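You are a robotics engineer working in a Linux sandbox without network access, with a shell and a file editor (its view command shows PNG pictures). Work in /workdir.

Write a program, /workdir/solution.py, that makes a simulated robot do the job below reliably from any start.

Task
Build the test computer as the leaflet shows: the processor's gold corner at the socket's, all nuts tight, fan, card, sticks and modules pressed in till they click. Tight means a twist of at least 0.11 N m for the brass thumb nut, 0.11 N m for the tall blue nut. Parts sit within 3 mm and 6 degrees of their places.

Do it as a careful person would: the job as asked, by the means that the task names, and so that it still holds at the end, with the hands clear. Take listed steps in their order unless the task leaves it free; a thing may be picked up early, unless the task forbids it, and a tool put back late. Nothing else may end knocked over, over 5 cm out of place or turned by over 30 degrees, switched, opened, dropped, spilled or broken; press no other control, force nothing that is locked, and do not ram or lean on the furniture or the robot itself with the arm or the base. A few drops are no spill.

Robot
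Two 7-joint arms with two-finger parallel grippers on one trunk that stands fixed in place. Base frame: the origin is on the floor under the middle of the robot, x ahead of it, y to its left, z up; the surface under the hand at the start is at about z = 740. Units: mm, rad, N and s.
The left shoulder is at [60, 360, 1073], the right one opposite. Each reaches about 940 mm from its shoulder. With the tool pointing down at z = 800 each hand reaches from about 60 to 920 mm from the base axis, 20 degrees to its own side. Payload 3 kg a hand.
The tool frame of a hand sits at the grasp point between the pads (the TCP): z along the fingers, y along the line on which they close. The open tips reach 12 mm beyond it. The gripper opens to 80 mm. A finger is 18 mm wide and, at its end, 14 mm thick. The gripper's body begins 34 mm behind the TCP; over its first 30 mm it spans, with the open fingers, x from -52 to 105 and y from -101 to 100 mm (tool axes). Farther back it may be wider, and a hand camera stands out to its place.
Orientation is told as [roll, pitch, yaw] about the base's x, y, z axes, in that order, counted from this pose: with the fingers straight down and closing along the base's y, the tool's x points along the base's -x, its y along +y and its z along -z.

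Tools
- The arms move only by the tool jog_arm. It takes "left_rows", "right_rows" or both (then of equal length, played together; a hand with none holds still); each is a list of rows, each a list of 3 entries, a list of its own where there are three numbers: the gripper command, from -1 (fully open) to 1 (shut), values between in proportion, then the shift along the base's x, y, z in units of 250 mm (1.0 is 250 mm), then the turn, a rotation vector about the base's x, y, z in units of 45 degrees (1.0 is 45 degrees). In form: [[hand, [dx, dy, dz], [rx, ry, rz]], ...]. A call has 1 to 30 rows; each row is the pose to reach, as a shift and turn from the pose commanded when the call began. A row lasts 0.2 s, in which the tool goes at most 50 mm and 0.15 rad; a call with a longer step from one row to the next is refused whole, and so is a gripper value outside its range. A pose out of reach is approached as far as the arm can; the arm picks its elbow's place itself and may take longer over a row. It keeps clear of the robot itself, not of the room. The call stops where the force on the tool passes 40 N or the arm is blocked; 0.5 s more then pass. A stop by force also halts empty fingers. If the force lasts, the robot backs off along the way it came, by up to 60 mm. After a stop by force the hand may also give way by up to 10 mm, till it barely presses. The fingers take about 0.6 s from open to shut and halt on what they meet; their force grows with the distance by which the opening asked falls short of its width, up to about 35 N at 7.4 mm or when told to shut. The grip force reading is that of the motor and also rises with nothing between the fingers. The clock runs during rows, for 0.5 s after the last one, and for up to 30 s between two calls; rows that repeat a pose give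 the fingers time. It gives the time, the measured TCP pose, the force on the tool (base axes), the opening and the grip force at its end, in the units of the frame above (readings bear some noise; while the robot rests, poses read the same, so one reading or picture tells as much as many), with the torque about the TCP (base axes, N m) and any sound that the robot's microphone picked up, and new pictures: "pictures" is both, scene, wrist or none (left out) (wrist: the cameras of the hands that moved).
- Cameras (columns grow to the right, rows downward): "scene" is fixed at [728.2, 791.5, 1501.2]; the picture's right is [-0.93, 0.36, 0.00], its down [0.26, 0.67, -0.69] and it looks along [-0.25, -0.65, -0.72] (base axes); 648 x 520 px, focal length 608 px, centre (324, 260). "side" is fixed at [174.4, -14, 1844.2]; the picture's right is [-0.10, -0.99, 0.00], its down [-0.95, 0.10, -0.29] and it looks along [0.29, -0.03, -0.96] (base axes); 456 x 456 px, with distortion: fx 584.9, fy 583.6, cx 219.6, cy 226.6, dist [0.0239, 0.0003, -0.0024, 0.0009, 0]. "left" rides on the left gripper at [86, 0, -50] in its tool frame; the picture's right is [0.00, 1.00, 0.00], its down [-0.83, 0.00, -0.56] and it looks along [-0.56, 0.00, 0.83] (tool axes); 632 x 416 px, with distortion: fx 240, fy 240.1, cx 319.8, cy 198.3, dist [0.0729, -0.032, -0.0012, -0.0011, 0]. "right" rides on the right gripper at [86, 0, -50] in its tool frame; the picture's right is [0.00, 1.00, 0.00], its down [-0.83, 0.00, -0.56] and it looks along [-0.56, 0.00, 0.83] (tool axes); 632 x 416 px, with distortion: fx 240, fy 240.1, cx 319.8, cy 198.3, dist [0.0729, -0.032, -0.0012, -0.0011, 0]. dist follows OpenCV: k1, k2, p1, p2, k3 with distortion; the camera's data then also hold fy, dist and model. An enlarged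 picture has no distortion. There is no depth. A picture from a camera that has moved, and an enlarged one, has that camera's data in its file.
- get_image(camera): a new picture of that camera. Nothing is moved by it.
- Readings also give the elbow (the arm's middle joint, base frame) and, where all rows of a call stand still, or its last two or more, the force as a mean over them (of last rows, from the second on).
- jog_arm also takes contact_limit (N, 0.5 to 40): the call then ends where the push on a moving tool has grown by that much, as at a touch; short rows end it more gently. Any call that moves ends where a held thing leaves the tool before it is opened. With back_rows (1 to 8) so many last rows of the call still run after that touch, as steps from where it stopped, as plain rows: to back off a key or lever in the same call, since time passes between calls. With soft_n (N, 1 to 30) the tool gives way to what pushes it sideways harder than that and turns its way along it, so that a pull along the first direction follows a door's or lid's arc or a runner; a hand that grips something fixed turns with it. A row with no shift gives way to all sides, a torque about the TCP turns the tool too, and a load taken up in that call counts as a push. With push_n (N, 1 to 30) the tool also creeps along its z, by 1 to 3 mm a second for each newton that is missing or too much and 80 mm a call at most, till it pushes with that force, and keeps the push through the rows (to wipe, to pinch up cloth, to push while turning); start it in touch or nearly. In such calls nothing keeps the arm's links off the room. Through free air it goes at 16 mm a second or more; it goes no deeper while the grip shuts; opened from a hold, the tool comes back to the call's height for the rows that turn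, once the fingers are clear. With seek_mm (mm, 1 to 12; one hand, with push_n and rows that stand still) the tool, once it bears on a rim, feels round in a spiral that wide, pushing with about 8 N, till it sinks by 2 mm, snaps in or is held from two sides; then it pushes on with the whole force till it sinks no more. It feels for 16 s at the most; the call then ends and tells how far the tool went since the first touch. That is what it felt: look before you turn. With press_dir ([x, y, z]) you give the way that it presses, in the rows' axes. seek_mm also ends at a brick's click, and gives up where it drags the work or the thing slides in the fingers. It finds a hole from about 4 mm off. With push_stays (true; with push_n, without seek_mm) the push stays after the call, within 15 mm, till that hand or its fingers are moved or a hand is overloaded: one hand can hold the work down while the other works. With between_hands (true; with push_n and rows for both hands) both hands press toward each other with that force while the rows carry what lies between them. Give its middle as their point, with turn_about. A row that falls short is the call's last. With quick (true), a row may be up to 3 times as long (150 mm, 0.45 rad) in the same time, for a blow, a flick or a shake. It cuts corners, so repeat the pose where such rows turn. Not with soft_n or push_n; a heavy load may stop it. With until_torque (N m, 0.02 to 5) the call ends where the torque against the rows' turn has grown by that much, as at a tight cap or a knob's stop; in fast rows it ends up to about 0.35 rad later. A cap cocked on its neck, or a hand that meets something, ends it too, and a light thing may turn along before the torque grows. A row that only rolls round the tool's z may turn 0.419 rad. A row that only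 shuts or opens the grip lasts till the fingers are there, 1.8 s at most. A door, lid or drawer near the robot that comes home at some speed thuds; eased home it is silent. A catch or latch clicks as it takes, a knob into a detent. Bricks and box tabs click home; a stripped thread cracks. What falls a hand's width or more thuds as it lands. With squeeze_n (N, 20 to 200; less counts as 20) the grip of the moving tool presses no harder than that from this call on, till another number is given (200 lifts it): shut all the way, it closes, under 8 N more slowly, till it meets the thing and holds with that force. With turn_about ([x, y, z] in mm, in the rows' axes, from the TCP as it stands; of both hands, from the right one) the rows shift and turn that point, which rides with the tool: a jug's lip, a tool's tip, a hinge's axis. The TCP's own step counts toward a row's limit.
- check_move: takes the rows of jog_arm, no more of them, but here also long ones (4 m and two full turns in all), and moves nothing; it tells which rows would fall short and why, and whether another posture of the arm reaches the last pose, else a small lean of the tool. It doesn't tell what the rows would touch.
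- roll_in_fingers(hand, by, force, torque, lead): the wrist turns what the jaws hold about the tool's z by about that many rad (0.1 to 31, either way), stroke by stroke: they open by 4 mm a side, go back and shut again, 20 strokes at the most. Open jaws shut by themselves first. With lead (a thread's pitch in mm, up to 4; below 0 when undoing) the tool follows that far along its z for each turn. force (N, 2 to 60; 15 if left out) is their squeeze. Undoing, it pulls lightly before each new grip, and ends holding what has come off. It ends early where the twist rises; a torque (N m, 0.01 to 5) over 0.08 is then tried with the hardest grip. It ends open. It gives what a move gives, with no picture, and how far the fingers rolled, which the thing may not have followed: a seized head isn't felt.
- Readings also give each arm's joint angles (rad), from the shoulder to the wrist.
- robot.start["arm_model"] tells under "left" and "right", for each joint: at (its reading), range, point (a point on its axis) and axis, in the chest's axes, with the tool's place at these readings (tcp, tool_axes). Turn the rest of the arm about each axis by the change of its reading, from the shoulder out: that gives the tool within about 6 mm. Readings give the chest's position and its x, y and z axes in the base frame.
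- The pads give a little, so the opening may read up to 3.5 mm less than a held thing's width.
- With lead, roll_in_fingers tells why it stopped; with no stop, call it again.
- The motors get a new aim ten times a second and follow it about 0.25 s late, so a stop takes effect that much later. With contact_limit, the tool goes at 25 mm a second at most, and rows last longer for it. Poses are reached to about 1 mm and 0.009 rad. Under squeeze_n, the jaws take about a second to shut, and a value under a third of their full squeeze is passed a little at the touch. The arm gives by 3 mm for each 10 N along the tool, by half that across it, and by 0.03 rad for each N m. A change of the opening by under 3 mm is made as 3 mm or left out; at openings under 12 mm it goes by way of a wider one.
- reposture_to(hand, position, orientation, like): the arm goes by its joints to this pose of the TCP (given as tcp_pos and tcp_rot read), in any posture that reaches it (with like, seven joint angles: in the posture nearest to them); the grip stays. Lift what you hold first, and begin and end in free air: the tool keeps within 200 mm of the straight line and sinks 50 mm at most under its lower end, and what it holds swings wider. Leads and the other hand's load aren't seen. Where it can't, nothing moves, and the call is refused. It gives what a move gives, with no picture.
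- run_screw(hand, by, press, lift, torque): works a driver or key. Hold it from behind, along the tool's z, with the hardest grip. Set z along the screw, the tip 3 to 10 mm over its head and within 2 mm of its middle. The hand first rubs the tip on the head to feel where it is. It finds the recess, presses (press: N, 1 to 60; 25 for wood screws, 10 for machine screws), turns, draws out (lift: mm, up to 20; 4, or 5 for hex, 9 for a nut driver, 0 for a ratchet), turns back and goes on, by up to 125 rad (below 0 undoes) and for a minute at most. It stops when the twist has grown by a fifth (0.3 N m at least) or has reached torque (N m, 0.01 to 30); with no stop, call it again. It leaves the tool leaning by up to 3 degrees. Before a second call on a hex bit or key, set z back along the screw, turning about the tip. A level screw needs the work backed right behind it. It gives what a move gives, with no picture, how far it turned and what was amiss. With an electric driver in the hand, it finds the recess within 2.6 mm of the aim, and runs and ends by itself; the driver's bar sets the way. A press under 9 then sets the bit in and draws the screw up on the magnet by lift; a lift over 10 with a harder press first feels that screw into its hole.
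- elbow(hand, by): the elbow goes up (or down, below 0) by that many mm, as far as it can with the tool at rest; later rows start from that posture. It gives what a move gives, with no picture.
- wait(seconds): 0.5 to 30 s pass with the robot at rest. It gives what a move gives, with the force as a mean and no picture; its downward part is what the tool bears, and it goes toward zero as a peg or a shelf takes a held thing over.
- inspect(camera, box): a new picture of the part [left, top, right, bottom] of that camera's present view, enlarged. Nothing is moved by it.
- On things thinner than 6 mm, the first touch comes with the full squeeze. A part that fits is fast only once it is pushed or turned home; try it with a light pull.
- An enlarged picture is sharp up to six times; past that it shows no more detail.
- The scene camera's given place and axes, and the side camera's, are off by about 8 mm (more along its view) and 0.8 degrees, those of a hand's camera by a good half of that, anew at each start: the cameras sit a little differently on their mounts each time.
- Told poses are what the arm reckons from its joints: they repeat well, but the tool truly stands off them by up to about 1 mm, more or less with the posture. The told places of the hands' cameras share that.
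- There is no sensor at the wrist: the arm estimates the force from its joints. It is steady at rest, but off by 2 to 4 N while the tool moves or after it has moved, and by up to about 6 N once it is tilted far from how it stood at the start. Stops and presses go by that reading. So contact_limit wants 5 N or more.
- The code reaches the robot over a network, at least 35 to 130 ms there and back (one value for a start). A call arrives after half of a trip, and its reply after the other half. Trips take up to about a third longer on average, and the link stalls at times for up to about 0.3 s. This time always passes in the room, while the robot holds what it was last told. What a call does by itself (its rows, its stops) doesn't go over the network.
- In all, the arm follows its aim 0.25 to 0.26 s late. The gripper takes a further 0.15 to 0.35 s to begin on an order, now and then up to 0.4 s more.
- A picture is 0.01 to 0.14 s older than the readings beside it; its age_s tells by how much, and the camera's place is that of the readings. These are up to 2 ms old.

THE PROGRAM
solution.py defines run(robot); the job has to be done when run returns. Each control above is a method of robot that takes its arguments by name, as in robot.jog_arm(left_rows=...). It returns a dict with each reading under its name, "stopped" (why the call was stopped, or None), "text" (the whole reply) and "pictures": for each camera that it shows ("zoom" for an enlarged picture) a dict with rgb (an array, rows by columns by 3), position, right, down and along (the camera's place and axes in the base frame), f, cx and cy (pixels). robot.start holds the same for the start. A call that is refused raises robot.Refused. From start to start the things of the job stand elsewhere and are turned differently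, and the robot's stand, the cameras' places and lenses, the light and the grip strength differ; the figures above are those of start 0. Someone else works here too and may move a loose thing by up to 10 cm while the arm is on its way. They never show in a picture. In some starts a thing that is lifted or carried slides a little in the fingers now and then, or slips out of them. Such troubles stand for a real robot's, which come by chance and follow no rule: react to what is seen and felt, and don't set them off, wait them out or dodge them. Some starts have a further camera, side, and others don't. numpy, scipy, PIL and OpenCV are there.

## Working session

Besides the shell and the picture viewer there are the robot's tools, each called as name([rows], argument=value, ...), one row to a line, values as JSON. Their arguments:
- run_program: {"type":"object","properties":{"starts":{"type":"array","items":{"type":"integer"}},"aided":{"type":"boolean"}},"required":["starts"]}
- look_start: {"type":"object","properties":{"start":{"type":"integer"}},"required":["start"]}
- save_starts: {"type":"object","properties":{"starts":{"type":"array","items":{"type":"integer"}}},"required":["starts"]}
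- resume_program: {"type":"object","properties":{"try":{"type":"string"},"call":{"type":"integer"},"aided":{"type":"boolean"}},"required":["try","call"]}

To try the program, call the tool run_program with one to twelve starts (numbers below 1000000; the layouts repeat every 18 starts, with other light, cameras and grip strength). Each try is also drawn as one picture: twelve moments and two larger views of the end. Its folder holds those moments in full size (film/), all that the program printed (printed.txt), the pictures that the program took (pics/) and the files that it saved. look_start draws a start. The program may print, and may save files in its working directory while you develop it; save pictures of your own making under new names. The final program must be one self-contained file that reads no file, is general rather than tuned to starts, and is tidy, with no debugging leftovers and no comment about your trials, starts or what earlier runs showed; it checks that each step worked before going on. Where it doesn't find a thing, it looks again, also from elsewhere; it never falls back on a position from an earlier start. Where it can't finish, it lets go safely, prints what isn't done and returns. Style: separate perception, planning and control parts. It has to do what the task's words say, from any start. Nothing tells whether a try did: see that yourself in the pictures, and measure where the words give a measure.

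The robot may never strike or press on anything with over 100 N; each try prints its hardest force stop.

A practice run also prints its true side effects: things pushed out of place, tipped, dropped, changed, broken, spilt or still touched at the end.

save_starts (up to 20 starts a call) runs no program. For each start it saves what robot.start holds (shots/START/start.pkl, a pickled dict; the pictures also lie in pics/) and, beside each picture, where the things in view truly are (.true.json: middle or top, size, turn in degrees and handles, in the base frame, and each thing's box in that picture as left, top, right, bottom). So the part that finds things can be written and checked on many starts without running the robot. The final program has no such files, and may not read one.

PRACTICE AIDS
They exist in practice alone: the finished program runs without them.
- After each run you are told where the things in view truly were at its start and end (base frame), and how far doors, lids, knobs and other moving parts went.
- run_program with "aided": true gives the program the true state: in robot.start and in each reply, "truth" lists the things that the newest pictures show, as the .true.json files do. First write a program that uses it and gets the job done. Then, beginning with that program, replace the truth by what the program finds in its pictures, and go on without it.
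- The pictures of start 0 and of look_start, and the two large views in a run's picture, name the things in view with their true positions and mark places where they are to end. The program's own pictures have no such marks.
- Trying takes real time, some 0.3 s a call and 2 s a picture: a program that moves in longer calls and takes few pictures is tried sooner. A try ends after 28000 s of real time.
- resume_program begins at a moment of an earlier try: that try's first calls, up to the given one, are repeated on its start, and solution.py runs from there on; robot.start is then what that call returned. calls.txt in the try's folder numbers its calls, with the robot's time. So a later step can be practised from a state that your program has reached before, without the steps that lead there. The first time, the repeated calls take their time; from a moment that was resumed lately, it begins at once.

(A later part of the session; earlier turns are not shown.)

View /workdir/runs/031_start199/film.png

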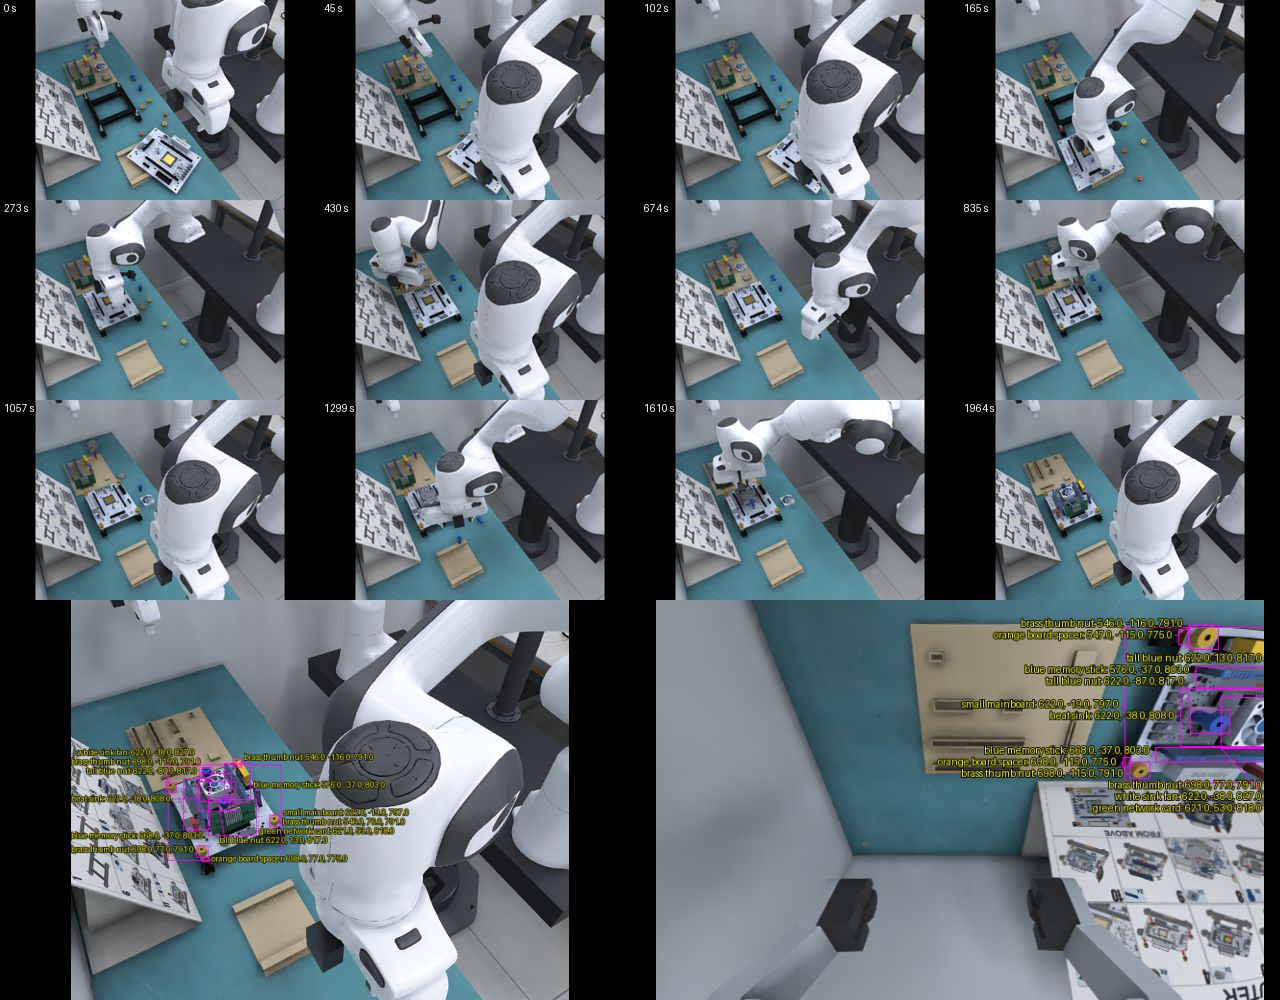

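```bash
cd /workdir; cat src/22_parts.py src/52_eyes.py src/36_scene.py
```

```text
# ---------------------------------------------------------------------------
# Shapes: the parts and the bench
#
# Each part is drawn as it sits in the finished computer: x away from the frame's
# label, z up, the origin in the middle of its underside.
# ---------------------------------------------------------------------------

def chamfered(long, wide, corner):
    x, y = long / 2, wide / 2
    return [(corner - x, -y), (x - corner, -y), (x, corner - y), (x, y - corner),
            (x - corner, y), (corner - x, y), (-x, y - corner), (-x, corner - y)]


class Pinch:
    """A way to take a part: the spot between the pads, the part's width there and the axis on
    which they close. The TCP may stay short of the spot by up to slack. plays tell by how much the
    fingers open to take the part and to let it go; risk is what speaks against the pinch.
    A pinch that does not close along one of the part's own axes is rough: the part may turn in it.
    One that has only the fingers' tips on the part needs them to point a certain way."""

    def __init__(self, spot, width, axis, slack, plays=(8.0, 8.0), risk=0.0, pointing=None):
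        self.spot, self.width, self.slack, self.plays, self.risk = np.array(spot, float), width, slack, plays, risk
        self.rough, self.pointing = not isinstance(axis, str), pointing
        self.axis = axis if self.rough else np.eye(3)['xyz'.index(axis)]


class Kind:
    """What is known of a sort of part.

    tints are the colours that give it away, the surest first; turns are the yaws at which it looks and
    fits the same (ANY_TURN for a round one) and lies the other ways in which it may come to rest.
    A part that is pressed in has a crown: where shut fingers can push it, and with which yaw.
    """

    def __init__(self, name, count, solids, tints, pinches=(), turns=(0,), lies=(), crown=None):
        self.name, self.count, self.solids, self.tints = name, count, solids, tints
        self.pinches, self.turns, self.round, self.crown = pinches, turns, turns is ANY_TURN, crown
        self.bodies = [solid for solid in solids if not solid.flat]
        self.against_board = [solid.untinted() if solid.tint == 'grey' else solid for solid in solids]
        self.corners = np.vstack([solid.corners for solid in self.bodies])
        self.middle = (self.corners.min(0) + self.corners.max(0)) / 2
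        self.radius = np.linalg.norm(self.corners - self.middle, axis=1).max()
        self.skin = np.vstack([solid.skin() for solid in self.bodies])
        self.rests = [np.eye(4)] + [self.resting(pose @ shift(*-self.middle)) for pose in lies]

    def resting(self, pose):
        """The pose, lowered or raised till the part rests on the level of the origin."""
        return shift(z=-carry(pose, self.corners)[:, 2].min()) @ pose


ANY_TURN = tuple(range(0, 360, 15))
CORNER_STUDS = [(x, y) for x in (76, -76) for y in (96, -96)]
RAIL_TOP, FRAME_STUD_TOP, SPACER_HEIGHT = 28.0, 53.5, 14.0
BOARD_TOP, SOCKET_FLOOR, SLOT_FLOOR, BOARD_STUD_TOP = 1.6, 5.6, 3.5, 31.4
SOCKET = (0, -18)
SINK_STUDS = [(0, 32), (0, -68)]
STICK_SLOTS = [(46, -18), (-46, -18)]
CARD_SLOT, RED_SLOT, PURPLE_SLOT, YELLOW_SLOT = (0.3, 74), (70, 46), (-70, 30), (-70, -44)
PROCESSOR_TOP, SINK_EAR_TOP, SINK_TOP = 5.0, 7.5, 25.8

FRAME = Kind('frame', 1, [
    *[block(x, 0, 19.4, 240, (8, 27.6), 'dark', 'outline') for x in (-76, 76)],
    *[block(0, y, 132.6, 19.4, (8, 27.6), 'dark', 'outline') for y in (-59.7, 59.7)],
    *[block(x, y, 11.4, 15.9, (RAIL_TOP, RAIL_TOP), 'light') for x, y in CORNER_STUDS],
    *[rod(x, y, 5, (RAIL_TOP, FRAME_STUD_TOP), None, 'outline') for x, y in CORNER_STUDS],
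    *[rod(x, y, 18, (0, 8), None, 'none') for x, y in CORNER_STUDS],
    box((14, 22), (-22, 22), (86.3, 86.3), 'orange', 'none', turn(y=-90)),
], ['dark'], turns=(0, 180))

BOARD = Kind('mainboard', 1, [
    block(0, 0, 170, 212, (0.2, BOARD_TOP), 'light', 'outline'),
    block(74.5, -18, 20.4, 75.5, (BOARD_TOP, 28.3)),
    *[rod(x, y, size, (BOARD_TOP, BOARD_TOP), tint) for x, y in CORNER_STUDS
      for size, tint in ((10.9, 'gold'), (6.1, None))],
    *[block(*slot, 6.9, 139, (BOARD_TOP, 8.6), 'dark', 'outline') for slot in STICK_SLOTS],
    block(*CARD_SLOT, 61.6, 8, (BOARD_TOP, 11.5), 'dark', 'outline'),
    block(*PURPLE_SLOT, 6.9, 25.5, (BOARD_TOP, 8.6), 'dark', 'outline'),
    block(*YELLOW_SLOT, 15.4, 56.2, (BOARD_TOP, 12.6), 'dark', 'outline'),
    block(*RED_SLOT, 10.5, 18.2, (BOARD_TOP, 11.5), None, 'outline'),
    block(*SOCKET, 46, 46, (BOARD_TOP, SOCKET_FLOOR), 'dark', 'outline'),
    block(*SOCKET, 32.1, 32.1, (SOCKET_FLOOR, SOCKET_FLOOR), 'gold'),
    Solid([(-17.5, 14.6), (-32.3, 14.6), (-32.3, -0.2)], BOARD_TOP, BOARD_TOP, 'gold'),
    block(-19.9, 94, 29.9, 13.9, (BOARD_TOP, 6.4)), rod(30, 94, 19.4, (BOARD_TOP, 4.4), None, 'outline'),
    block(0, -90, 70, 20, (BOARD_TOP, 10), None, 'none'),
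    *[rod(x, y, 10, (BOARD_TOP, 13.1), None, 'none') for x, y in SINK_STUDS],
    *[rod(x, y, 5, (13.1, BOARD_STUD_TOP), None, 'none') for x, y in SINK_STUDS],
], ['light'], [Pinch((*SINK_STUDS[0], 15.5), 10, 'y', 0), Pinch((74.5, -10, 25), 20.4, 'x', 4)])

SPACER = Kind('spacer', 4, [
    rod(0, 0, 14, (0, SPACER_HEIGHT), 'orange', 'outline'), rod(0, 0, 5.9, (SPACER_HEIGHT, SPACER_HEIGHT)),
], ['orange'], [Pinch((0, 0, 10), 14, 'y', 8)], ANY_TURN, [turn(y=90), turn(y=-90)])

BRASS_NUT = Kind('brass nut', 4, [
    rod(0, 0, 13.4, (0, 3.7), 'gold', 'outline'), rod(0, 0, 18.5, (3.7, 14.8), 'gold', 'outline'),
    rod(0, 0, 5.6, (14.8, 14.8)), rod(0, 0, 5.6, (0, 0), at=turn(x=180)),
], ['gold'], [Pinch((0, 0, 12), 18.5, 'y', 9)], ANY_TURN, [turn(y=90), turn(y=180)])

BLUE_NUT = Kind('blue nut', 2, [
    rod(0, 0, 13, (0, 20), 'blue', 'outline'), rod(0, 0, 18.6, (20, 31), 'blue', 'outline'),
    rod(0, 0, 5.6, (31, 31)), rod(0, 0, 5.6, (0, 0), at=turn(x=180)),
], ['blue'], [Pinch((0, 0, 27), 18.6, 'y', 9), Pinch((0, 0, 15.5), 31, 'z', 9)], ANY_TURN, [turn(y=81.5), turn(y=180)])

PROCESSOR = Kind('processor', 1, [
    Solid([(-19.9, -19.9), (19.9, -19.9), (19.9, 19.9), (-14, 19.9), (-19.9, 14)], 0, 1.6, 'green', 'outline'),
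    Solid(chamfered(33, 33, 1.7), 1.6, 4.6, 'grey', 'outline'),
    Solid([(-14.6, 14.6), (-14.6, 2.9), (-2.9, 14.6)], PROCESSOR_TOP, PROCESSOR_TOP, 'gold'),
], ['green', 'grey'], [
    *[Pinch((0, 0, 13.7), 33, axis, 0, (4.5, 14)) for axis in 'yx'],
    *[Pinch((0, 0, 11), 40, axis, 2) for axis in 'yx']])

SINK = Kind('heat sink', 1, [
    block(0, 0, 56.2, 58.2, (3.5, SINK_TOP), 'grey', 'outline'), block(0, 0, 18.1, 118.2, (3.5, SINK_EAR_TOP), 'grey'),
    block(0, 0, 34, 34, (0, 3.5), None, 'none'),
    *[rod(0, y, 6.1, (SINK_EAR_TOP, SINK_EAR_TOP)) for y in (-50, 50)],
    *[block(x * a, y * b, c, d, (SINK_TOP, 29.3), 'dark', 'outline') for x in (-1, 1) for y in (-1, 1)
      for a, b, c, d in ((26.7, 22.7, 2.3, 10.3), (22.7, 26.7, 10.3, 2.3))],
], ['grey'], [Pinch((0, 0, 22), 56.2, 'x', 6), Pinch((0, 0, 24), 58.2, 'y', 6)], (0, 180))

FAN = Kind('fan', 1, [
    Solid(chamfered(50, 50, 3.2), 0, 14.9, 'grey'), rod(0, 0, 46.8, (14.9, 14.9)),
    rod(0, 0, 15.4, (14.9, 14.9), 'blue', 'none'),
    *[rod(x, y, 4.7, (14.9, 14.9)) for x in (-20, 20) for y in (-20, 20)],
], ['blue', 'grey'], [Pinch((0, 0, 15), 50, axis, 4) for axis in 'xy'], (0, 90, 180, 270),
    crown=((0, 0, 14.9), 0))

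STICK = Kind('memory stick', 2, [
    Solid([(-63.7, 4.9), (63.7, 4.9), (63.7, 30.6), (-63.7, 30.6)], -3.3, 3.3, 'blue', 'outline', ALONG_X),
    Solid([(10.5, 30.6), (63.5, 30.6), (60.2, 34), (14.4, 34)], -3.3, 3.3, 'blue', 'outline', ALONG_X),
    Solid([(-25.3, 30.6), (-63.5, 30.6), (-60.2, 34), (-29.1, 34)], -3.3, 3.3, 'blue', 'outline', ALONG_X),
    block(0, 0, 1.3, 133.4, (0, 16), None, 'none'),
], ['blue'], [*[Pinch((0, y, 28), 6.6, 'x', 6) for y in (0, 52, -52)],
              *[Pinch((0, y, 17), 34, 'z', 9.7) for y in (40, -40, 0, 57, -57)]],
    lies=[turn(y=90), turn(y=-90)], crown=((0, -6, 30.6), 0))

CARD = Kind('network card', 1, [
    box((-46.1, 46.1), (-0.8, 0.8), (9, 62.2), 'green', 'outline'),
    box((-16, 16), (-7, 7), (26.3, 58.6), 'grey', 'outline'),
    box((26.5, 45.4), (-6, -0.8), (21, 36)), box((-28.2, 28.2), (-0.8, 0.8), (0, 9), None, 'none'),
], ['green'], [Pinch((0, 0, 50), 14, 'y', 6), *[Pinch((x, 0, 35.6), 53.2, 'z', 9) for x in (39, -39)],
               *[Pinch((0, 14.2 * y, z), 32, axis, 0, pointing=(0, -y, 0))
                 for y in (-1, 1) for z, axis in ((46, 'x'), (42.5, 'z'))]],
    lies=[turn(x=90), turn(x=-90)], crown=((0, 0, 62.2), 90))

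RED = Kind('red module', 1, [
    Solid(chamfered(8.6, 17.7, 1.6), 10, 41.2, 'red', 'outline'), block(0, 0, 4.5, 12.2, (0, 10), None, 'none'),
], ['red'], [Pinch((0, 0, 35), 17.8, 'y', 8), Pinch((0, 0, 10), 17.8, 'y', 9), Pinch((0, 0, 10), 8.6, 'x', 7)],
    lies=[turn(y=90)], crown=((0, 0, 41.2), 0))

PURPLE = Kind('purple module', 1, [
    Solid(chamfered(7.8, 21.8, 0.6), 6, 45.5, 'purple', 'outline'), block(0, 0, 1.6, 20.2, (0, 6), None, 'none'),
], ['purple'], [Pinch((0, 0, 45), 7.8, 'x', 6, (14, 6)), Pinch((0, 0, 39), 21.8, 'y', 8, risk=10),
                Pinch((0, 0, 9), 21.8, 'y', 9.5), Pinch((0, 0, 9), 7.8, 'x', 7)],
    lies=[turn(y=90)], crown=((0, 0, 45.5), 0))

YELLOW = Kind('yellow module', 1, [
    block(0, 0, 13, 50.2, (35.5, 37.5), 'gold', 'outline'), block(5.5, 0, 2, 46.2, (13.5, 35.4), 'gold', 'outline'),
    *[block(0, y, 13, 2, (13.5, 35.5), 'gold', 'outline') for y in (-24.1, 24.1)],
    block(0, 0, 9.2, 50.7, (0, 9.4), 'grey', 'outline'), block(0, 0, 12.8, 52, (9.4, 13.5), 'grey', 'outline'),
    block(1, 0, 7, 9.6, (20.5, 30.5), 'plain', 'none'), *[rod(0, y, 5, (13.5, 24), 'plain', 'none') for y in (-14, 14)],
], ['gold'], [Pinch((0, 0, 28), 51, 'y', 12), Pinch((0, 0, 17), 51, 'y', 9), Pinch((0, 0, 6), 52, 'y', 9)],
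    lies=[turn(y=90), turn(y=-90)], crown=((0, 0, 37.5), 0))

KINDS = [BOARD, FRAME, STICK, CARD, YELLOW, FAN, SINK, PROCESSOR, RED, PURPLE, BLUE_NUT, BRASS_NUT, SPACER]
# Thin parts that stand only in a holder or slot and go in only one way round; some do not show which.
UNMARKED = [RED, PURPLE]
KEYED = [STICK, CARD, YELLOW] + UNMARKED


class Place:
    """Where a part belongs, in the frame's axes.

    Coming down, the part meets its stud or slot at entry above that, and it is surely
    on or in it at inside. There it is left to slide, or it is pressed or screwed home.
    """

    def __init__(self, kind, spot, height, entry, inside, fixing=None):
        self.kind, self.pose = kind, shift(*spot, height)
        self.entry, self.inside, self.fixing = entry, inside, fixing


BOARD_LEVEL = RAIL_TOP + SPACER_HEIGHT + 0.2
SINK_LEVEL = BOARD_LEVEL + SOCKET_FLOOR + PROCESSOR_TOP
SLOT_LEVEL = BOARD_LEVEL + SLOT_FLOOR
FRAME_PLACE = Place(FRAME, (0, 0), 0, 0, 0)
BOARD_PLACE = Place(BOARD, (0, 0), BOARD_LEVEL, FRAME_STUD_TOP - BOARD_LEVEL, 6)

# The leaflet's steps; within one step the order is free.
STEPS = [
    [Place(SPACER, stud, RAIL_TOP, FRAME_STUD_TOP - RAIL_TOP, 12) for stud in CORNER_STUDS],
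    [BOARD_PLACE],
    [Place(BRASS_NUT, stud, BOARD_LEVEL + BOARD_TOP, 9.7, 7.3, 'screw') for stud in CORNER_STUDS],
    [Place(PROCESSOR, SOCKET, BOARD_LEVEL + SOCKET_FLOOR, 4, 3.5)],
    [Place(SINK, SOCKET, SINK_LEVEL, 17.3, 5)],
    [Place(BLUE_NUT, stud, SINK_LEVEL + SINK_EAR_TOP, 13.3, 11, 'screw') for stud in SINK_STUDS],
    [Place(FAN, SOCKET, SINK_LEVEL + SINK_TOP, 5, 3, 'press')],
    [Place(STICK, slot, SLOT_LEVEL, 5.1, 3.3, 'press') for slot in STICK_SLOTS],
    [Place(CARD, CARD_SLOT, SLOT_LEVEL, 8, 5, 'press')],
    [Place(RED, RED_SLOT, SLOT_LEVEL, 8, 5, 'press')],
    [Place(PURPLE, PURPLE_SLOT, SLOT_LEVEL, 5.1, 3.3, 'press')],
    [Place(YELLOW, YELLOW_SLOT, SLOT_LEVEL, 9.1, 6.5, 'press')],
]

# The bench and what is fixed on it, about the middle of the parts tray. Walls bound it at the rear and right.
TRAY_TOP = 5.0
TRAY = Kind('tray', 1, [block(0, 0, 199, 249, (0, TRAY_TOP), 'tan', 'outline')], ['tan'], turns=(0, 180))
BENCH_X, BENCH_Y = (-235, 305), (-300, 850)
PEDESTAL = block(-61.7, 84.5, 30, 30, (TRAY_TOP, 14))
HOLDERS = [block(40.3, -40.3, 12.5, 141, (TRAY_TOP, 22)), block(82.3, -40.3, 12.5, 141, (TRAY_TOP, 22)),
           block(40.5, 92.3, 64, 9, (TRAY_TOP, 16)), block(-12.1, 4.6, 13, 28, (TRAY_TOP, 21)),
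           block(-67.9, -95.4, 9, 17, (TRAY_TOP, 14)), block(-12.3, -73.5, 15, 56, (TRAY_TOP, 15))]
ON_BOARD_REST = shift(-4.5, 555, 16)
BOARD_REST = moved([block(0, 0, 121, 150, (-16, -12)), *[block(0, y, 121, 16, (-12, 0)) for y in (-60, 60)]], ON_BOARD_REST)
NEXT_BENCH = [box((-300, 900), (BENCH_Y[1] + 15, 1500), (0, 70)), box((-300, 900), (BENCH_Y[1] + 190, 1500), (0, 400))]

# The leaflet's stand and its sheet, about the middle of their foot, which is somewhere behind the frame.
LEAFLET = Solid([(0, -3), (0, 195), (335, 195)], -214, 214, at=ALONG_Y)
LEAFLET_SHEET = box((6, 380), (-210.3, 210.3), (0, 0), 'light', at=turn(y=-60))
BEHIND_FRAME = shift(110, 275)


# ---------------------------------------------------------------------------
# Control: looking and measuring
# ---------------------------------------------------------------------------

def measure_leaflet(hand, tray):
    """The pose of the leaflet's stand, from as many views as that takes."""
    views = []
    for y in (60, 330, 200, 420):
        hand.go(tool_pose(carry(tray, (-70, y, 290)), 0, 12))
        views.append(hand.view())
        score, pose = find_leaflet(views, tray)
        if len(views) > 1 and score > FOUND:
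            return pose
    raise Trouble('the leaflet is not to be seen')


def find_again(hand, scene, thing):
    """Measure a loose part closely; False if it is not where it was."""
    kind = thing.kind
    view = hand.view(surroundings(kind, thing.pose, 14)).behind(scene.blockers([thing]))
    tilts = 3 * (kind is BOARD)
    merit, pose = judge([view], kind, thing.pose, loose_doubt(kind, thing.pose, 4, 4, tilts))
    merit, pose = judge([view], kind, pose, loose_doubt(kind, pose, 1, 1, tilts / 3))
    if merit > STILL_THERE:
        thing.pose = pose
    return merit > STILL_THERE


def resolve(views, scene, thing):
    """Settle from several views whether a doubtful part lies flat or askew; False if it is not there at all."""
    kind = thing.kind

    def usable(view):
        return scene.unexplained(view, kind.tints[:1], thing) & ~cover(view, moved(*view.blockers[0]), 2)

    def likelihood(fit):
        return fit[0] + 0.04 * (np.trace(fit[1][:3, :3]) > 2.8)

    fits = [identify_askew(views, kind, thing.middle, usable), judge(views, kind, thing.pose, (3,) * 6)]
    if kind in KEYED:
        fits.append(judge(views, kind, max(fits, key=leading)[1] @ turn(z=180), (1,) * 6))
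    free = max(fits, key=likelihood)
    flat = max((judge(views, kind, pose, loose_doubt(kind, pose, 3, 3))
                for pose in (scene.settled(kind, thing.pose), scene.settled(kind, free[1]))), key=likelihood)
    tilted = free[0] > flat[0] + 0.08
    merit, thing.pose = free if tilted else flat
< truncated lines 268-288 >
...nd(view_of(carry(scene.pose_of(place), [(x, y, 0) for x in (-30, 30) for y in (-45, 45)])))
    scene.move_build(fit_shape([(view, solids) for view in views], pose, (1.5, 1.5, 0, 0, 0, 0.5), rounds=2)[0])
    return True


def find_build(hand, scene):
    """Look for the build all round where it was; False if it is not to be seen."""
    base = scene.base
    view = hand.view()
    for x, y in sorted(itertools.product((0, -60, 60), (0, -60, 60, -110, 110)), key=length):
        pose, score = fit_shape([(view, base.kind.solids)], shift(x, y) @ base.pose, (35, 35, 0, 0, 0, 15), rounds=4)
        if score > BUILD_FOUND:
            scene.move_build(pose)
            return True
    return False


def measure_seated(hand, scene, thing, highest):
    """The score of a part in its place and its pose there, up to so high above its seat."""
    kind, seat = thing.kind, scene.pose_of(thing.place)
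    seat = min(alike(kind, seat), key=lambda pose: length(turn_between(pose, thing.pose)))
    points = np.vstack([surroundings(kind, shift(z=height) @ seat, 8) for height in (0, highest)])
    view = hand.view(points).behind(scene.blockers([thing]))

    def fit(pose, doubt):
        return refit([view], kind.against_board, pose, level_frame(kind, pose), doubt, most=350)

    fits = [fit(shift(z=height) @ seat, (0.3, 0.3, 3, 0, 0, 0)) for height in np.arange(0, highest + 1, 5)]
    pose = max(fits, key=lambda fit: fit[1] - abs((fit[0] - thing.pose)[2, 3]) / 80)[0]
    pose, score = fit(pose, (1.5, 1.5, 0, 1.5, 1.5, 0 if kind.round else 3))
    return score, pose


class Sighting:
    """A picture of a held part, with the pose in the tool's axes that fits it best, and the edges that it shows.

    The part is free to have slid and turned between the pads, by about doubt from the guess.
    """

    def __init__(self, hand, kind, guess, doubt, screens=()):
        self.kind, self.tool = kind, hand.pose
        self.view = hand.view(surroundings(kind, self.tool @ guess, 10)).behind([(screens, np.eye(4))])
        self.pose, self.score = self.locate(kind.against_board, guess, doubt)
        self.pose = self.pose if self.score > STILL_THERE else guess
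        self.edges = imprint(self.view, kind, self.tool @ self.pose)

    def fit(self, shape, guess, doubt, rounds):
        pose, score = refit([self.view], shape, self.tool @ guess, self.tool, doubt, rounds=rounds)
        return inverse(self.tool) @ pose, score

    def locate(self, shape, guess, doubt):
        swivel = 0.5 * doubt * (self.kind is BOARD)
        rough, _ = self.fit(shape, guess, (doubt, 0, doubt, swivel, 1.5 * doubt, swivel), 3)
        return self.fit(shape, rough, (1, 0.4, 1, 0.4, 1.5, 0.4), 2)

    def agreement(self, shape, pose):
        return self.fit(shape, pose, (0.25, 0.25, 0.25, 0, 0, 0), 1)[1]

    def lead_over(self, other):
        """How much better this picture agrees with its own pose than with that of another."""
        return self.score - self.agreement(self.kind.against_board, other.pose)

    def slide_since(self, old):
        """How the part has moved in the tool since an older picture; None if it has not.

        The old picture's own edges tell that best, but on a round part most of them are mere glints.
        """
        if old.edges:
            poses = [self.locate(old.edges, guess, doubt)[0] for guess, doubt in ((old.pose, 5), (self.pose, 1.5))]
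            following, followed = max(((self.agreement(old.edges, pose), pose) for pose in poses), key=leading)
            if self.agreement(old.edges, old.pose) > max(0.3, following - 0.1):
                return None
            if following > 0.45 and not self.kind.round:
                return followed @ inverse(old.pose)
        if self.score > STILL_THERE and min(self.lead_over(old), old.lead_over(self)) > 0.15:
            return self.pose @ inverse(old.pose)
        return None


class Load:
    """A part in a hand: pose is its pose in the tool's axes, kept up by looking at it."""

    def __init__(self, hand, thing, hold, pose, screens=()):
        self.hand, self.thing, self.hold, self.width = hand, thing, hold, hand.width
        self.origin = pose
        self.pose = self.centred(inverse(hand.pose) @ pose)
        self.sighting = Sighting(hand, thing.kind, self.pose, 2, screens)

    def centred(self, pose):
        """The pose as the pads leave it: midway between them and square to them."""
        spot, axis = carry(pose, self.hold.pinch.spot), pose[:3, :3] @ self.hold.pinch.axis
        squaring = np.eye(4) if self.thing.kind is BOARD else aligning(axis, (0, np.sign(axis[1]), 0))
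        return shift(spot[0], 0, spot[2]) @ squaring @ shift(*-spot) @ pose

    @property
    def held(self):
        return self.hand.opening == 0 and self.hand.width > (1.0 if self.hold.pinch.rough else max(2.0, self.width - 4))

    def check(self):
        if not self.held:
            raise Trouble(f'the {self.thing.kind.name} slipped out of the fingers')

    def update(self):
        """Look at the part and take account of any sliding; gives how far that has moved its corners."""
        before, old, corners = self.pose, self.sighting, self.thing.kind.corners
        new = Sighting(self.hand, self.thing.kind, old.pose, 5)
        slide = new.pose @ inverse(before) if old.score < STILL_THERE and new.score > FOUND else new.slide_since(old)
        if slide is not None:
            self.sighting, self.pose = new, self.centred(slide @ before)
        return np.linalg.norm(carry(before, corners) - carry(self.pose, corners), axis=1).max()


# ---------------------------------------------------------------------------
# Perception: what is where
# ---------------------------------------------------------------------------

# A spot to look at, as long as fewer parts of a kind are known than the count.
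Lead = namedtuple('Lead', 'kind spot count')


class Thing:
    """One part. Once it is on the build it has a place, and once it is fast there it is done.

    A doubtful part may lean on something; looked at from several sides, it may turn out to be askew.
    """

    def __init__(self, kind, pose, doubtful=False):
        self.kind, self.pose, self.doubtful, self.askew = kind, pose, doubtful, False
        self.place, self.done, self.misfits = None, False, 0

    @property
    def middle(self):
        return carry(self.pose, self.kind.middle)

    @property
    def fallen(self):
        return self.askew or self.pose[2, 2] < 0.9


def unblocked(view):
    """The pixels that the view's own hand and its load leave free."""
    return ~cover(view, [solid for solids, pose in view.blockers for solid in moved(solids, pose)], 2)


class Scene:
    """The bench with its fixtures, the parts on it and which of its spots have been seen."""

    def __init__(self, tray, leaflet):
        self.tray, self.leaflet = tray, LEAFLET.moved(leaflet)
        self.things = []
        self.leads, self.glimpses, self.upset = [], [], set()
        self.supports = moved([*TRAY.solids, PEDESTAL, *BOARD_REST], tray)
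        self.screens = [self.leaflet] + moved(HOLDERS, tray)
        self.fixtures = self.supports + self.screens + moved(NEXT_BENCH, tray)
        self.corner = tray @ shift(BENCH_X[1], BENCH_Y[0])
        self.top = box(BENCH_X, BENCH_Y, (0, 40)).moved(tray)
        self.ground = box(BENCH_X + np.array([8, -8]), BENCH_Y + np.array([8, -8]), (0, 1)).moved(tray)
        spots = carry(tray, [(x, y, 8) for x in np.arange(BENCH_X[0] + 10, BENCH_X[1], 15)
                             for y in np.arange(BENCH_Y[0] + 10, BENCH_Y[1], 15)])
        self.spots = spots[self.leaflet.distance(spots) > 10]
        self.seen = np.zeros(len(self.spots), bool)

    def of(self, kind):
        return [thing for thing in self.things if thing.kind is kind]

    def loose(self, kind=None):
        return [thing for thing in self.things if thing.place is None and kind in (None, thing.kind)]

    def expect(self, kind, spot):
        """Note that one more part of a kind should lie about this spot."""
        self.leads.append(Lead(kind, spot, len(self.of(kind)) + 1))

    def lose(self, thing):
        self.things.remove(thing)
        self.upset.add(thing.kind)
        self.expect(thing.kind, thing.middle)

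    def at(self, place):
        return next((thing for thing in self.things if thing.place is place), None)

    @property
    def base(self):
        """The part that the others are put on: the frame, and later the mainboard."""
        return self.at(BOARD_PLACE) or self.at(FRAME_PLACE)

    def pose_of(self, place):
        return self.base.pose @ inverse(self.base.place.pose) @ place.pose

    def sits(self, place, pose):
        """Whether a part in this pose is on its stud or in its slot."""
        off = inverse(self.pose_of(place)) @ pose
        skew = min(abs(wrap(heading(off[:, 0]) - yaw)) for yaw in place.kind.turns)
        return (length(off[:2, 3]) < 2.5 and -5 < off[2, 3] < (place.entry if place.fixing else 2.5)
                and angle_between(off[:3, 2], UP) < 5 and (skew < 5 or place.kind.round))

    def move_build(self, base_pose):
        change = base_pose @ inverse(self.base.pose)
        for thing in self.things:
            if thing.place is not None:
                thing.pose = change @ thing.pose

    def blockers(self, but=()):
        """What can hide something, as a View takes it."""
        return [(thing.kind.bodies, thing.pose) for thing in self.things if thing not in but] + [
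            (self.screens, np.eye(4))]

    def support(self, place, kind):
        """The height on which a part of this kind would rest at a place."""
        if kind in (BOARD, FRAME):
            return TABLE + 10 * (kind is BOARD)
        solids = self.supports + [BOARD.bodies[0].moved(board.pose) for board in self.of(BOARD) if board.place]
        return max([TABLE] + [solid.corners[:, 2].max() for solid in solids
                              if solid.distance(np.r_[place[:2], solid.middle[2]]) < 0])

    def settled(self, kind, pose):
        """The nearest pose in which a part rests flat on what is under it."""
        rest = min(kind.rests, key=lambda rest: abs(rest[2, 2] - pose[2, 2]) if kind.round else -rest[2, :3] @ pose[2, :3])
        axis = int(np.argmin(np.abs(rest[2, :3]) + (0.3, 0.3, 0)))
        level = turn(z=heading(pose[:, axis]) - heading(rest[:, axis])) @ rest
        middle = carry(pose, kind.middle)
        return shift(*(middle - carry(level, kind.middle))[:2], self.support(middle, kind)) @ level

    def propped(self, kind, pose):
        """Whether a pose has a part lie partly inside a fixture, so that in truth it must lean on that."""
        skin = carry(pose, kind.skin)
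        held = kind is BOARD or (kind in KEYED and pose[2, 2] > 0.9)
        return not held and any(solid.distance(skin).min() < -1.5 for solid in self.supports + self.screens)

    def covered(self, board_pose, margin=1):
        """The spots not yet seen where the mainboard may hide a part."""
        local = carry(inverse(board_pose), self.spots) * (1, 1, 0)
        beside = BOARD_REST[0].moved(self.tray).distance(self.spots - 6 * UP) > 4
        return self.spots[~self.seen & beside & (BOARD.bodies[0].distance(local) < margin)]

    def traces(self, view, kind):
        """The spots where a kind was just glimpsed, or where a view shows its colours on no known part."""
        free = unblocked(view) & cover(view, [self.ground])
        pixels = [pixel for tint in kind.tints
                  for pixel, _ in blobs(view, kind, [tint], self.unexplained(view, [tint]) & free)]
        return [thing.middle for thing in self.glimpses if thing.kind is kind] + [
            view.on_level(pixel, self.support(view.on_level(pixel, TABLE + 25), kind) + 8) for pixel in pixels]

    def unexplained(self, view, tints, but=None):
        """The pixels on the bench where no known part accounts for one of these colours."""
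        known = [solid.moved(thing.pose) for thing in self.things for solid in thing.kind.solids
                 if thing is not but and any(tint == solid.tint or tint not in HUES for tint in tints)]
        return (cover(view, [self.top]) & ~cover(view, [self.leaflet], 2)
                & ~cover(view, known, 1.5 * view.focal / (view.eye[2] - TABLE) + 1))

    def in_sight(self, view, thing):
        """The share of a part that the view should show."""
        points = carry(thing.pose, thing.kind.skin[::max(1, len(thing.kind.skin) // 60)])
        others = view.behind(self.blockers([thing]))
        return np.mean(view.inside(view.project(points), 2) & ~others.hidden(points))

    def take_in(self, view, closer):
        """Forget the loose parts that a view no longer shows, and add those that it newly shows."""
        for thing in self.loose():
            if self.in_sight(view, thing) > 0.9 and colour_score(view, thing.kind, thing.pose) < 0.12:
                self.things.remove(thing)
        self.glimpses = []
        for kind in KINDS:
            self.add_found(view, closer, kind)
        self.seen |= self.shown(view, self.spots)

    def add_found(self, view, closer, kind):
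        def usable(picture):
            return self.unexplained(picture, kind.tints) & ~cover(picture, moved(*view.blockers[0]), 2)

        candidates = search(view, lambda points: closer(points).behind(self.blockers()), kind, usable, self.support,
                            cover(view, [self.ground]))
        while len(self.of(kind)) < kind.count:
            merit, pose = next(candidates, (None, None))
            if merit is None:
                break
            if merit > (THIN_FOUND if kind in KEYED else FOUND):
                self.things.append(Thing(kind, pose, kind in self.upset or self.propped(kind, pose)))
                self.things[-1].place = FRAME_PLACE if kind is FRAME else None
            elif merit > STILL_THERE:
                self.glimpses.append(Thing(kind, pose))

    def shown(self, view, points):
        """Which points a view shows, near enough to make out a small part."""
        depth = (points - view.eye) @ view.camera[:3, 2]
        steep = (view.eye[2] - points[:, 2]) > 0.68 * np.linalg.norm(points - view.eye, axis=1)
        clear = view.inside(view.project(points), 12) & steep & (depth < view.focal / 0.55)
        clear[clear] = ~view.behind(self.blockers()).hidden(points[clear], 4)
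        return clear


def find_tray(view, closer):
    """The parts tray's pose, which tells where the bench's fixtures are; None if it is not shown."""
    found = search(view, closer, TRAY, unblocked, lambda place, kind: TABLE)
    return next((pose for merit, pose in found if merit > FOUND), None)


def find_leaflet(views, tray):
    """The score and the pose of the leaflet's stand."""
    sights = [(view, [LEAFLET_SHEET]) for view in views]
    fits = [fit_shape(sights, tray @ BEHIND_FRAME @ shift(y=y), (12, 18, 0, 0, 0, 3)) for y in range(-120, 121, 24)]
    return max((fit[::-1] for fit in fits), key=leading)
```

```bash
cd /workdir; sed -n 28,72p src/52_eyes.py; cat src/34_find.py; cat dev/t13.py
```

```text
def resolve(views, scene, thing):
    """Settle from several views whether a doubtful part lies flat or askew; False if it is not there at all."""
    kind = thing.kind

    def usable(view):
        return scene.unexplained(view, kind.tints[:1], thing) & ~cover(view, moved(*view.blockers[0]), 2)

    def likelihood(fit):
        return fit[0] + 0.04 * (np.trace(fit[1][:3, :3]) > 2.8)

    fits = [identify_askew(views, kind, thing.middle, usable), judge(views, kind, thing.pose, (3,) * 6)]
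    if kind in KEYED:
        fits.append(judge(views, kind, max(fits, key=leading)[1] @ turn(z=180), (1,) * 6))
    free = max(fits, key=likelihood)
    flat = max((judge(views, kind, pose, loose_doubt(kind, pose, 3, 3))
                for pose in (scene.settled(kind, thing.pose), scene.settled(kind, free[1]))), key=likelihood)
    tilted = free[0] > flat[0] + 0.08
    merit, thing.pose = free if tilted else flat
    thing.doubtful, thing.askew = False, tilted and not (kind in KEYED and thing.pose[2, 2] > 0.9)
    return merit > STILL_THERE


def measure_build(hand, scene, place=None, load=None):
    """Measure where the build stands, most closely about a place; False if it is not about where it was."""
    base, solids = scene.base, scene.base.kind.solids

    def view_of(points):
        view = hand.view(points, load and (load.thing.kind.bodies, load.pose))
        return view.behind(scene.blockers([base, load and load.thing]))

    views = [view_of(surroundings(base.kind, base.pose, 10))]
    fits = [fit_shape([(views[0], solids)], base.pose, (reach, reach, 0, 0, 0, 1 + reach / 4), rounds=4)
            for reach in (4, 14, 35)]
    pose, score = max(fits, key=lambda fit: fit[1] - length((fit[0] - base.pose)[:2, 3]) / 300)
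    if score < (STILL_THERE if length((pose - base.pose)[:2, 3]) < 4 else BUILD_FOUND):
        return False
    scene.move_build(pose)
    if place is not None:
        views.append(view_of(carry(scene.pose_of(place), [(x, y, 0) for x in (-30, 30) for y in (-45, 45)])))
    scene.move_build(fit_shape([(view, solids) for view in views], pose, (1.5, 1.5, 0, 0, 0, 0.5), rounds=2)[0])
    return True


def find_build(hand, scene):
# ---------------------------------------------------------------------------
# Perception: finding parts by their colours and shapes
# ---------------------------------------------------------------------------

# Merits: enough for a closer look, to confirm a known part, and to count a thin or a stout part as found.
WORTH_A_LOOK, STILL_THERE, THIN_FOUND, FOUND = 0.25, 0.36, 0.42, 0.52
BUILD_FOUND = 0.55


def level_frame(kind, pose):
    """Level axes at a part's middle."""
    return shift(*carry(pose, kind.middle))


def refit(views, solids, pose, frame, doubt, **options):
    """fit_shape with the doubt given along and about the axes of another frame."""
    local = moved(solids, inverse(frame) @ pose)
    fitted, score = fit_shape([(view, local) for view in views], frame, doubt, **options)
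    return fitted @ inverse(frame) @ pose, score


def paint(image, pixels, value):
    hull = cv2.convexHull(np.round(np.clip(pixels, -4000, 4000) * 16).astype(np.int32))
    cv2.fillConvexPoly(image, hull, value, shift=4)


def cover(view, solids, grow=0.0):
    """The pixels that these solids take up, grown by some pixels."""
    mask = np.zeros(view.rgb.shape[:2], np.uint8)
    for solid in solids:
        points = np.linspace(solid.starts, solid.ends, 2 if solid.radius < 60 else 12).reshape(-1, 3)
        points = points[(points - view.eye) @ view.camera[:3, 2] > 5]
        if len(points) > 2:
            paint(mask, view.project(points), 1)
    size = 2 * int(round(grow)) + 1
    return cv2.dilate(mask, cv2.getStructuringElement(cv2.MORPH_ELLIPSE, (size, size))) > 0


class Patch:
    """The part of a view about a place, scaled down, for matching a kind's colours in many poses."""

    def __init__(self, view, kind, place, reach, usable):
        self.view, self.kind = view, kind
        native = view.focal / max((place - view.eye) @ view.camera[:3, 2], 20.0)
        self.zoom = min(2.0, np.clip(kind.radius * 0.9, 18, 50) / (kind.radius * native))
        slant = length(place - view.eye) * native / view.focal
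        self.inner = int(native * self.zoom * kind.radius * slant) + 6
        self.margin = int(np.ceil(native * self.zoom * reach))
        self.middle = view.project(place)
        steps = np.arange(-self.inner - self.margin, self.inner + self.margin + 1) / self.zoom
        grid = np.stack(np.meshgrid(steps, steps), -1) + self.middle
        self.usable = read(usable.astype(np.float32), grid) * view.inside(grid)
        self.tints = {tint: read(cv2.GaussianBlur(view.tint(tint), (0, 0), 0.4 / self.zoom), grid) * self.usable
                      for tint in {solid.tint for solid in kind.solids} - {None}}

    def labels(self, pose):
        """A picture of which solid shows where, counted from 1."""
        image = np.zeros((2 * self.inner + 1,) * 2, np.uint8)
        eye = carry(inverse(pose), self.view.eye)
        corners = [carry(pose, solid.corners) for solid in self.kind.solids]
        order = np.argsort([np.inf if solid.flat else points[:, 2].max()
                            for points, solid in zip(corners, self.kind.solids)], kind='stable')
        for index in order:
            solid = self.kind.solids[index]
            if not solid.flat or (solid.normals[-2] @ eye > solid.levels[-2] and not any(
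                    body.hides(eye, solid.middle[None], -0.1)[0] for body in self.kind.bodies[:3])):
                paint(image, (self.view.project(corners[index]) - self.middle) * self.zoom + self.inner, int(index) + 1)
        return image

    def agreement(self, pose):
        """The share of the part's pixels that have the colour which they should have."""
        shown = np.array([None, *[solid.tint for solid in self.kind.solids]])[self.labels(pose)]
        inner = [cv2.erode((shown == tint).astype(np.uint8), np.ones((3, 3))) > 0 for tint in self.tints]
        return sum(image[own].sum() for own, image in zip(inner, self.tints.values())) / max(1, np.sum(inner))

    def match(self, pose):
        """The best agreement of the colours near this pose, up to 1, and the pose shifted to there."""
        labels = self.labels(pose)
        shown = np.array([None, *[solid.tint or 'any' for solid in self.kind.solids]])
        total, weights = 0.0, 1e-6
        for tint, image in self.tints.items():
            own = (shown == tint)[labels]
            ring = (cv2.dilate(own.astype(np.uint8), np.ones((7, 7))) > 0) & ~own & ~(shown == 'any')[labels]
            if own.sum() > 3 and ring.any():
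                weight = np.sqrt(own.sum()) * (1.0 if tint in HUES else 0.6)
                pattern = (own / own.sum() - ring / ring.sum()).astype(np.float32)
                total = total + weight * cv2.matchTemplate(image, pattern, cv2.TM_CCORR)
                weights += weight
        _, best, _, spot = cv2.minMaxLoc(np.atleast_2d(total / weights))
        middle = carry(pose, self.kind.middle)
        pixel = self.view.project(middle) + (np.array(spot) - self.margin) / self.zoom
        return best, shift(*self.view.on_level(pixel, middle[2]) - middle) @ pose


def patch_at(view, kind, pose):
    return Patch(view, kind, carry(pose, kind.middle), 0, np.ones(view.rgb.shape[:2]))


def colour_score(view, kind, pose):
    return patch_at(view, kind, pose).match(pose)[0]


def blobs(view, kind, tints, usable):
    """The middles of those patches of these colours that are large enough for a kind, the largest first."""
    found = []
    for tint in tints:
        mask = (view.tint(tint) > 0.5) & usable
        _, _, stats, middles = cv2.connectedComponentsWithStats(mask.astype(np.uint8))
        size = max(solid.radius for solid in kind.solids if solid.tint == tint)
        for area, middle in zip(stats[1:, cv2.CC_STAT_AREA], middles[1:]):
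            scale = view.focal / ((view.on_level(middle, TABLE + 10) - view.eye) @ view.camera[:3, 2])
            if area > max(12, min(0.3 * size ** 2, 6 * size) * scale ** 2):
                found.append((area, middle, np.sqrt(area) / scale))
    return [entry[1:] for entry in sorted(found, key=lambda entry: -entry[0])[:kind.count + 5]]


def guesses(view, kind, pixel, spread, usable, support):
    """The scores and poses that best match a patch of colour; support gives the height to rest on."""
    ground = view.on_level(pixel, TABLE + 10)
    for _ in range(2):
        level = support(ground, kind)
        ground = view.on_level(pixel, level + min(kind.middle[2], 15))
    patch = Patch(view, kind, ground, 0.5 * max(kind.radius, spread) + 4, usable)
    trials = []
    for index, rest in enumerate(kind.rests):
        period = 360 // len(kind.turns) if abs(rest[2, 2]) > 0.9 else 360
        step = 6 if kind.radius > 45 else 12
        for yaw in [0] if period < 90 else np.arange(-period / 2, period / 2, step):
            place = view.on_level(pixel, level + carry(rest, kind.middle)[2])
            score, pose = patch.match(shift(*place[:2], level) @ turn(z=yaw) @ rest)
            trials.append((score, index, yaw, period, pose))
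    best = []
    for trial in sorted(trials, key=lambda trial: -trial[0]):
        rivals = [other for other in best if other[1] == trial[1]]
        if len(rivals) < 3 and all(abs(wrap(trial[2] - other[2], trial[3])) > 30 for other in rivals):
            best.append(trial)
    return [(trial[0], trial[4]) for trial in best[:5] if trial[0] > best[0][0] - 0.15]


def loose_doubt(kind, pose, shifts, turns, tilts=0.0):
    """How unsure a pose is in level axes; a round part that stands has no yaw to find."""
    standing = kind.round and abs(pose[2, 2]) > 0.9
    return shifts, shifts, 0.7 * tilts, tilts, tilts, 0 if standing else turns


def judge(views, kind, pose, doubt):
    """A part's merit by edges and colours, up to 1, and its pose fitted from a guess."""
    pose, score = refit(views, kind.solids, pose, level_frame(kind, pose), doubt, most=350)
    return (score + np.mean([colour_score(view, kind, pose) for view in views])) / 2, pose


def identify(view, kind, pixel, usable, support):
    """The merit and pose of the part of this kind that best explains what lies at a pixel.

    In doubt a part is taken to stand, and a keyed one to stand the way round that it is fitted.
    """
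    def likelihood(fit):
        merit, pose = fit
        if kind in KEYED:
            merit += patch_at(view, kind, pose).agreement(pose) + 0.05 * (np.trace(pose[:3, :3]) > 2.9)
        return merit + 0.03 * (pose[2, 2] > 0.9)

    found, tilts = [], 7 * (kind is BOARD)
    for _, pose in guesses(view, kind, pixel, 0, usable, support):
        fit = judge([view], kind, pose, loose_doubt(kind, pose, 2 + kind.radius / 18, 5, tilts))
        found.append(judge([view], kind, fit[1], loose_doubt(kind, pose, 3, 1.5, 3)) if tilts else fit)
    if kind in KEYED:
        flipped = max(found, key=likelihood)[1] @ turn(z=180)
        found.append(judge([view], kind, flipped, loose_doubt(kind, flipped, 2, 2)))
    if kind in UNMARKED:
        found += [(merit, pose @ turn(z=180)) for merit, pose in found]
    return max(found, key=likelihood)


def crossing(views, points):
    """Where the rays from each view through its point come nearest to one another, and by how much they miss."""
    rays = [unit(point - view.eye) for view, point in zip(views, points)]
    planes = [1.001 * np.eye(3) - np.outer(ray, ray) for ray in rays]
    spot = np.linalg.solve(sum(planes), sum(plane @ point for plane, point in zip(planes, points)))
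    return spot, max(length(plane @ (spot - point)) for plane, point in zip(planes, points))


def identify_askew(views, kind, spot, usable):
    """The merit and pose of a part that lies anyhow about a spot, from close views from several sides."""
    patches = [Patch(view, kind, spot, 14 + 0.3 * kind.radius, usable(view)) for view in views]
    random = np.random.default_rng(1)

    def trial(orientation):
        pose = placed(orientation, spot) @ shift(*-kind.middle)
        scores, poses = zip(*(patch.match(pose) for patch in patches))
        middle, miss = crossing(views, [carry(shifted, kind.middle) for shifted in poses])
        return np.mean(scores) - miss / (10 + kind.radius), shift(*middle - spot) @ pose

    def refined(fit):
        for spread in (14, 9, 6, 3):
            fit = max([fit] + [trial(turn(*random.normal(0, spread, 3)) @ fit[1]) for _ in range(14)], key=leading)
        return judge(views, kind, judge(views, kind, fit[1], (3, 3, 3, 5, 5, 5))[1], (1, 1, 1, 2, 2, 2))

    trials = [trial(turn(*vector)) for vector in Rotation.random(800, random).as_rotvec(degrees=True)]
    return max(map(refined, sorted(trials, key=leading)[-10:]), key=leading)


def imprint(view, kind, pose, most=330):
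    """The crisp edges that a view shows on a part, as a shape in the part's axes; it is empty if they are few."""
    image = cv2.GaussianBlur(np.sqrt(view.rgb + 15), (0, 0), 1.5)
    slopes = np.stack([cv2.Sobel(image, cv2.CV_32F, *way) / 8 for way in ((1, 0), (0, 1))], -1)
    slopes = np.take_along_axis(slopes, np.linalg.norm(slopes, axis=3).argmax(2)[..., None, None], 2)[:, :, 0]
    edges = cv2.Canny(*np.int16(1000 * slopes).transpose(2, 0, 1), 70, 130, L2gradient=True) > 0
    rows, columns = np.nonzero(edges & cover(view, moved(kind.bodies, pose), 8))
    eye, pixels, along = carry(inverse(pose), view.eye), np.c_[columns, rows], unit(slopes[rows, columns, ::-1] * (1, -1))
    rays = [carry(inverse(pose) @ view.camera, np.c_[(spots - view.centre) / view.focal, np.ones(len(rows))] * 500) - eye
            for spots in (pixels - 1.5 * along, pixels + 1.5 * along)]
    shares = np.ones(len(rows))
    for margin in (0.0, 0.7):
        shares = np.where(shares < 1, shares, np.min([body.entries(eye, eye + rays[0], margin) for body in kind.bodies], 0))
    starts, ends = (eye + ray * shares[:, None] for ray in rays)
    own = (shares < 1) & ~view.hidden(carry(pose, starts), 1.2)
    sectors = np.round(np.arctan2(*along.T) / np.pi * 4) % 4
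    chosen = [np.flatnonzero(own & (sectors == sector)) for sector in range(4)]
    chosen = np.concatenate([indices[::1 + 3 * len(indices) // most] for indices in chosen])
    return [Seam(starts[chosen], ends[chosen])] if len(chosen) > 40 else []


def surroundings(kind, pose, margin):
    """Points that frame a part with a margin."""
    return (carry(pose, kind.corners)[:, None] + margin * STAR).reshape(-1, 3)


def search(view, closer, kind, usable, support, ground=True):
    """Yields the merit and pose of each patch that could be a part of this kind.

    closer gives an enlarged view about some points and usable the pixels of a view that may count;
    ground marks the pixels where a patch may lie.
    """
    for pixel, spread in blobs(view, kind, kind.tints, usable(view) & ground):
        score, pose = guesses(view, kind, pixel, spread, usable(view), support)[0]
        if score > WORTH_A_LOOK and view.inside(view.project(carry(pose, kind.skin)), 2).mean() > 0.97:
            close = closer(surroundings(kind, pose, 10 + 0.2 * kind.radius))
            yield identify(close, kind, close.project(carry(pose, kind.middle)), usable(close), support)
# replay of resolve: t13.py RUNGLOB kind...
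exec(open('/workdir/dev/lib.py').read())
def cases(g,k):
    for d in sorted(glob.glob('/workdir/runs/'+g)):
        L=open(d+'/log.txt').read().split('\n')
        for a,b in zip(L,L[1:]):
            m=re.match(r'\[(\d+)\] askew v(\d+) '+k.name,a)
            if m and ' True ' in b: yield d.split('/')[-1],int(m[1]),int(m[2]),b
def setup(run,call,n,k):
    V=[getview(run,i) for i in(n-2,n-1,n)]; sc,_=state(run,call); aim=V[1].on_level(np.array([316,208.]),760)
    th=min(sc.of(k),key=lambda t:length((t.middle-aim)[:2])); return [v.behind(sc.blockers([th])) for v in V],sc,th
def crop(v,k,pose,size=200):
    im=show(v)
    for s in k.bodies:
        cv2.polylines(im,[cv2.convexHull(v.project(carry(pose,s.corners)).astype(np.int32))],True,(0,255,255),1,cv2.LINE_AA)
    px=v.project(carry(pose,k.corners)); c=(px.min(0)+px.max(0))/2; h=int(np.ptp(px,axis=0).max()*0.7)
    return cv2.resize(cv2.getRectSubPix(im,(2*h,2*h),tuple(map(float,c))),(size,size),interpolation=cv2.INTER_AREA)
if __name__=='__main__' and len(sys.argv)>2:
    ims=[];lab=[]
    for k in map(kind_of,sys.argv[2:]):
        for run,call,n,b in cases(sys.argv[1],k):
            V,sc,th=setup(run,call,n,k); ims.append(crop(V[1],k,th.pose,170)); lab.append(f'{run[-3:]} {call}')
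    sheet(ims,7,labels=lab)
```

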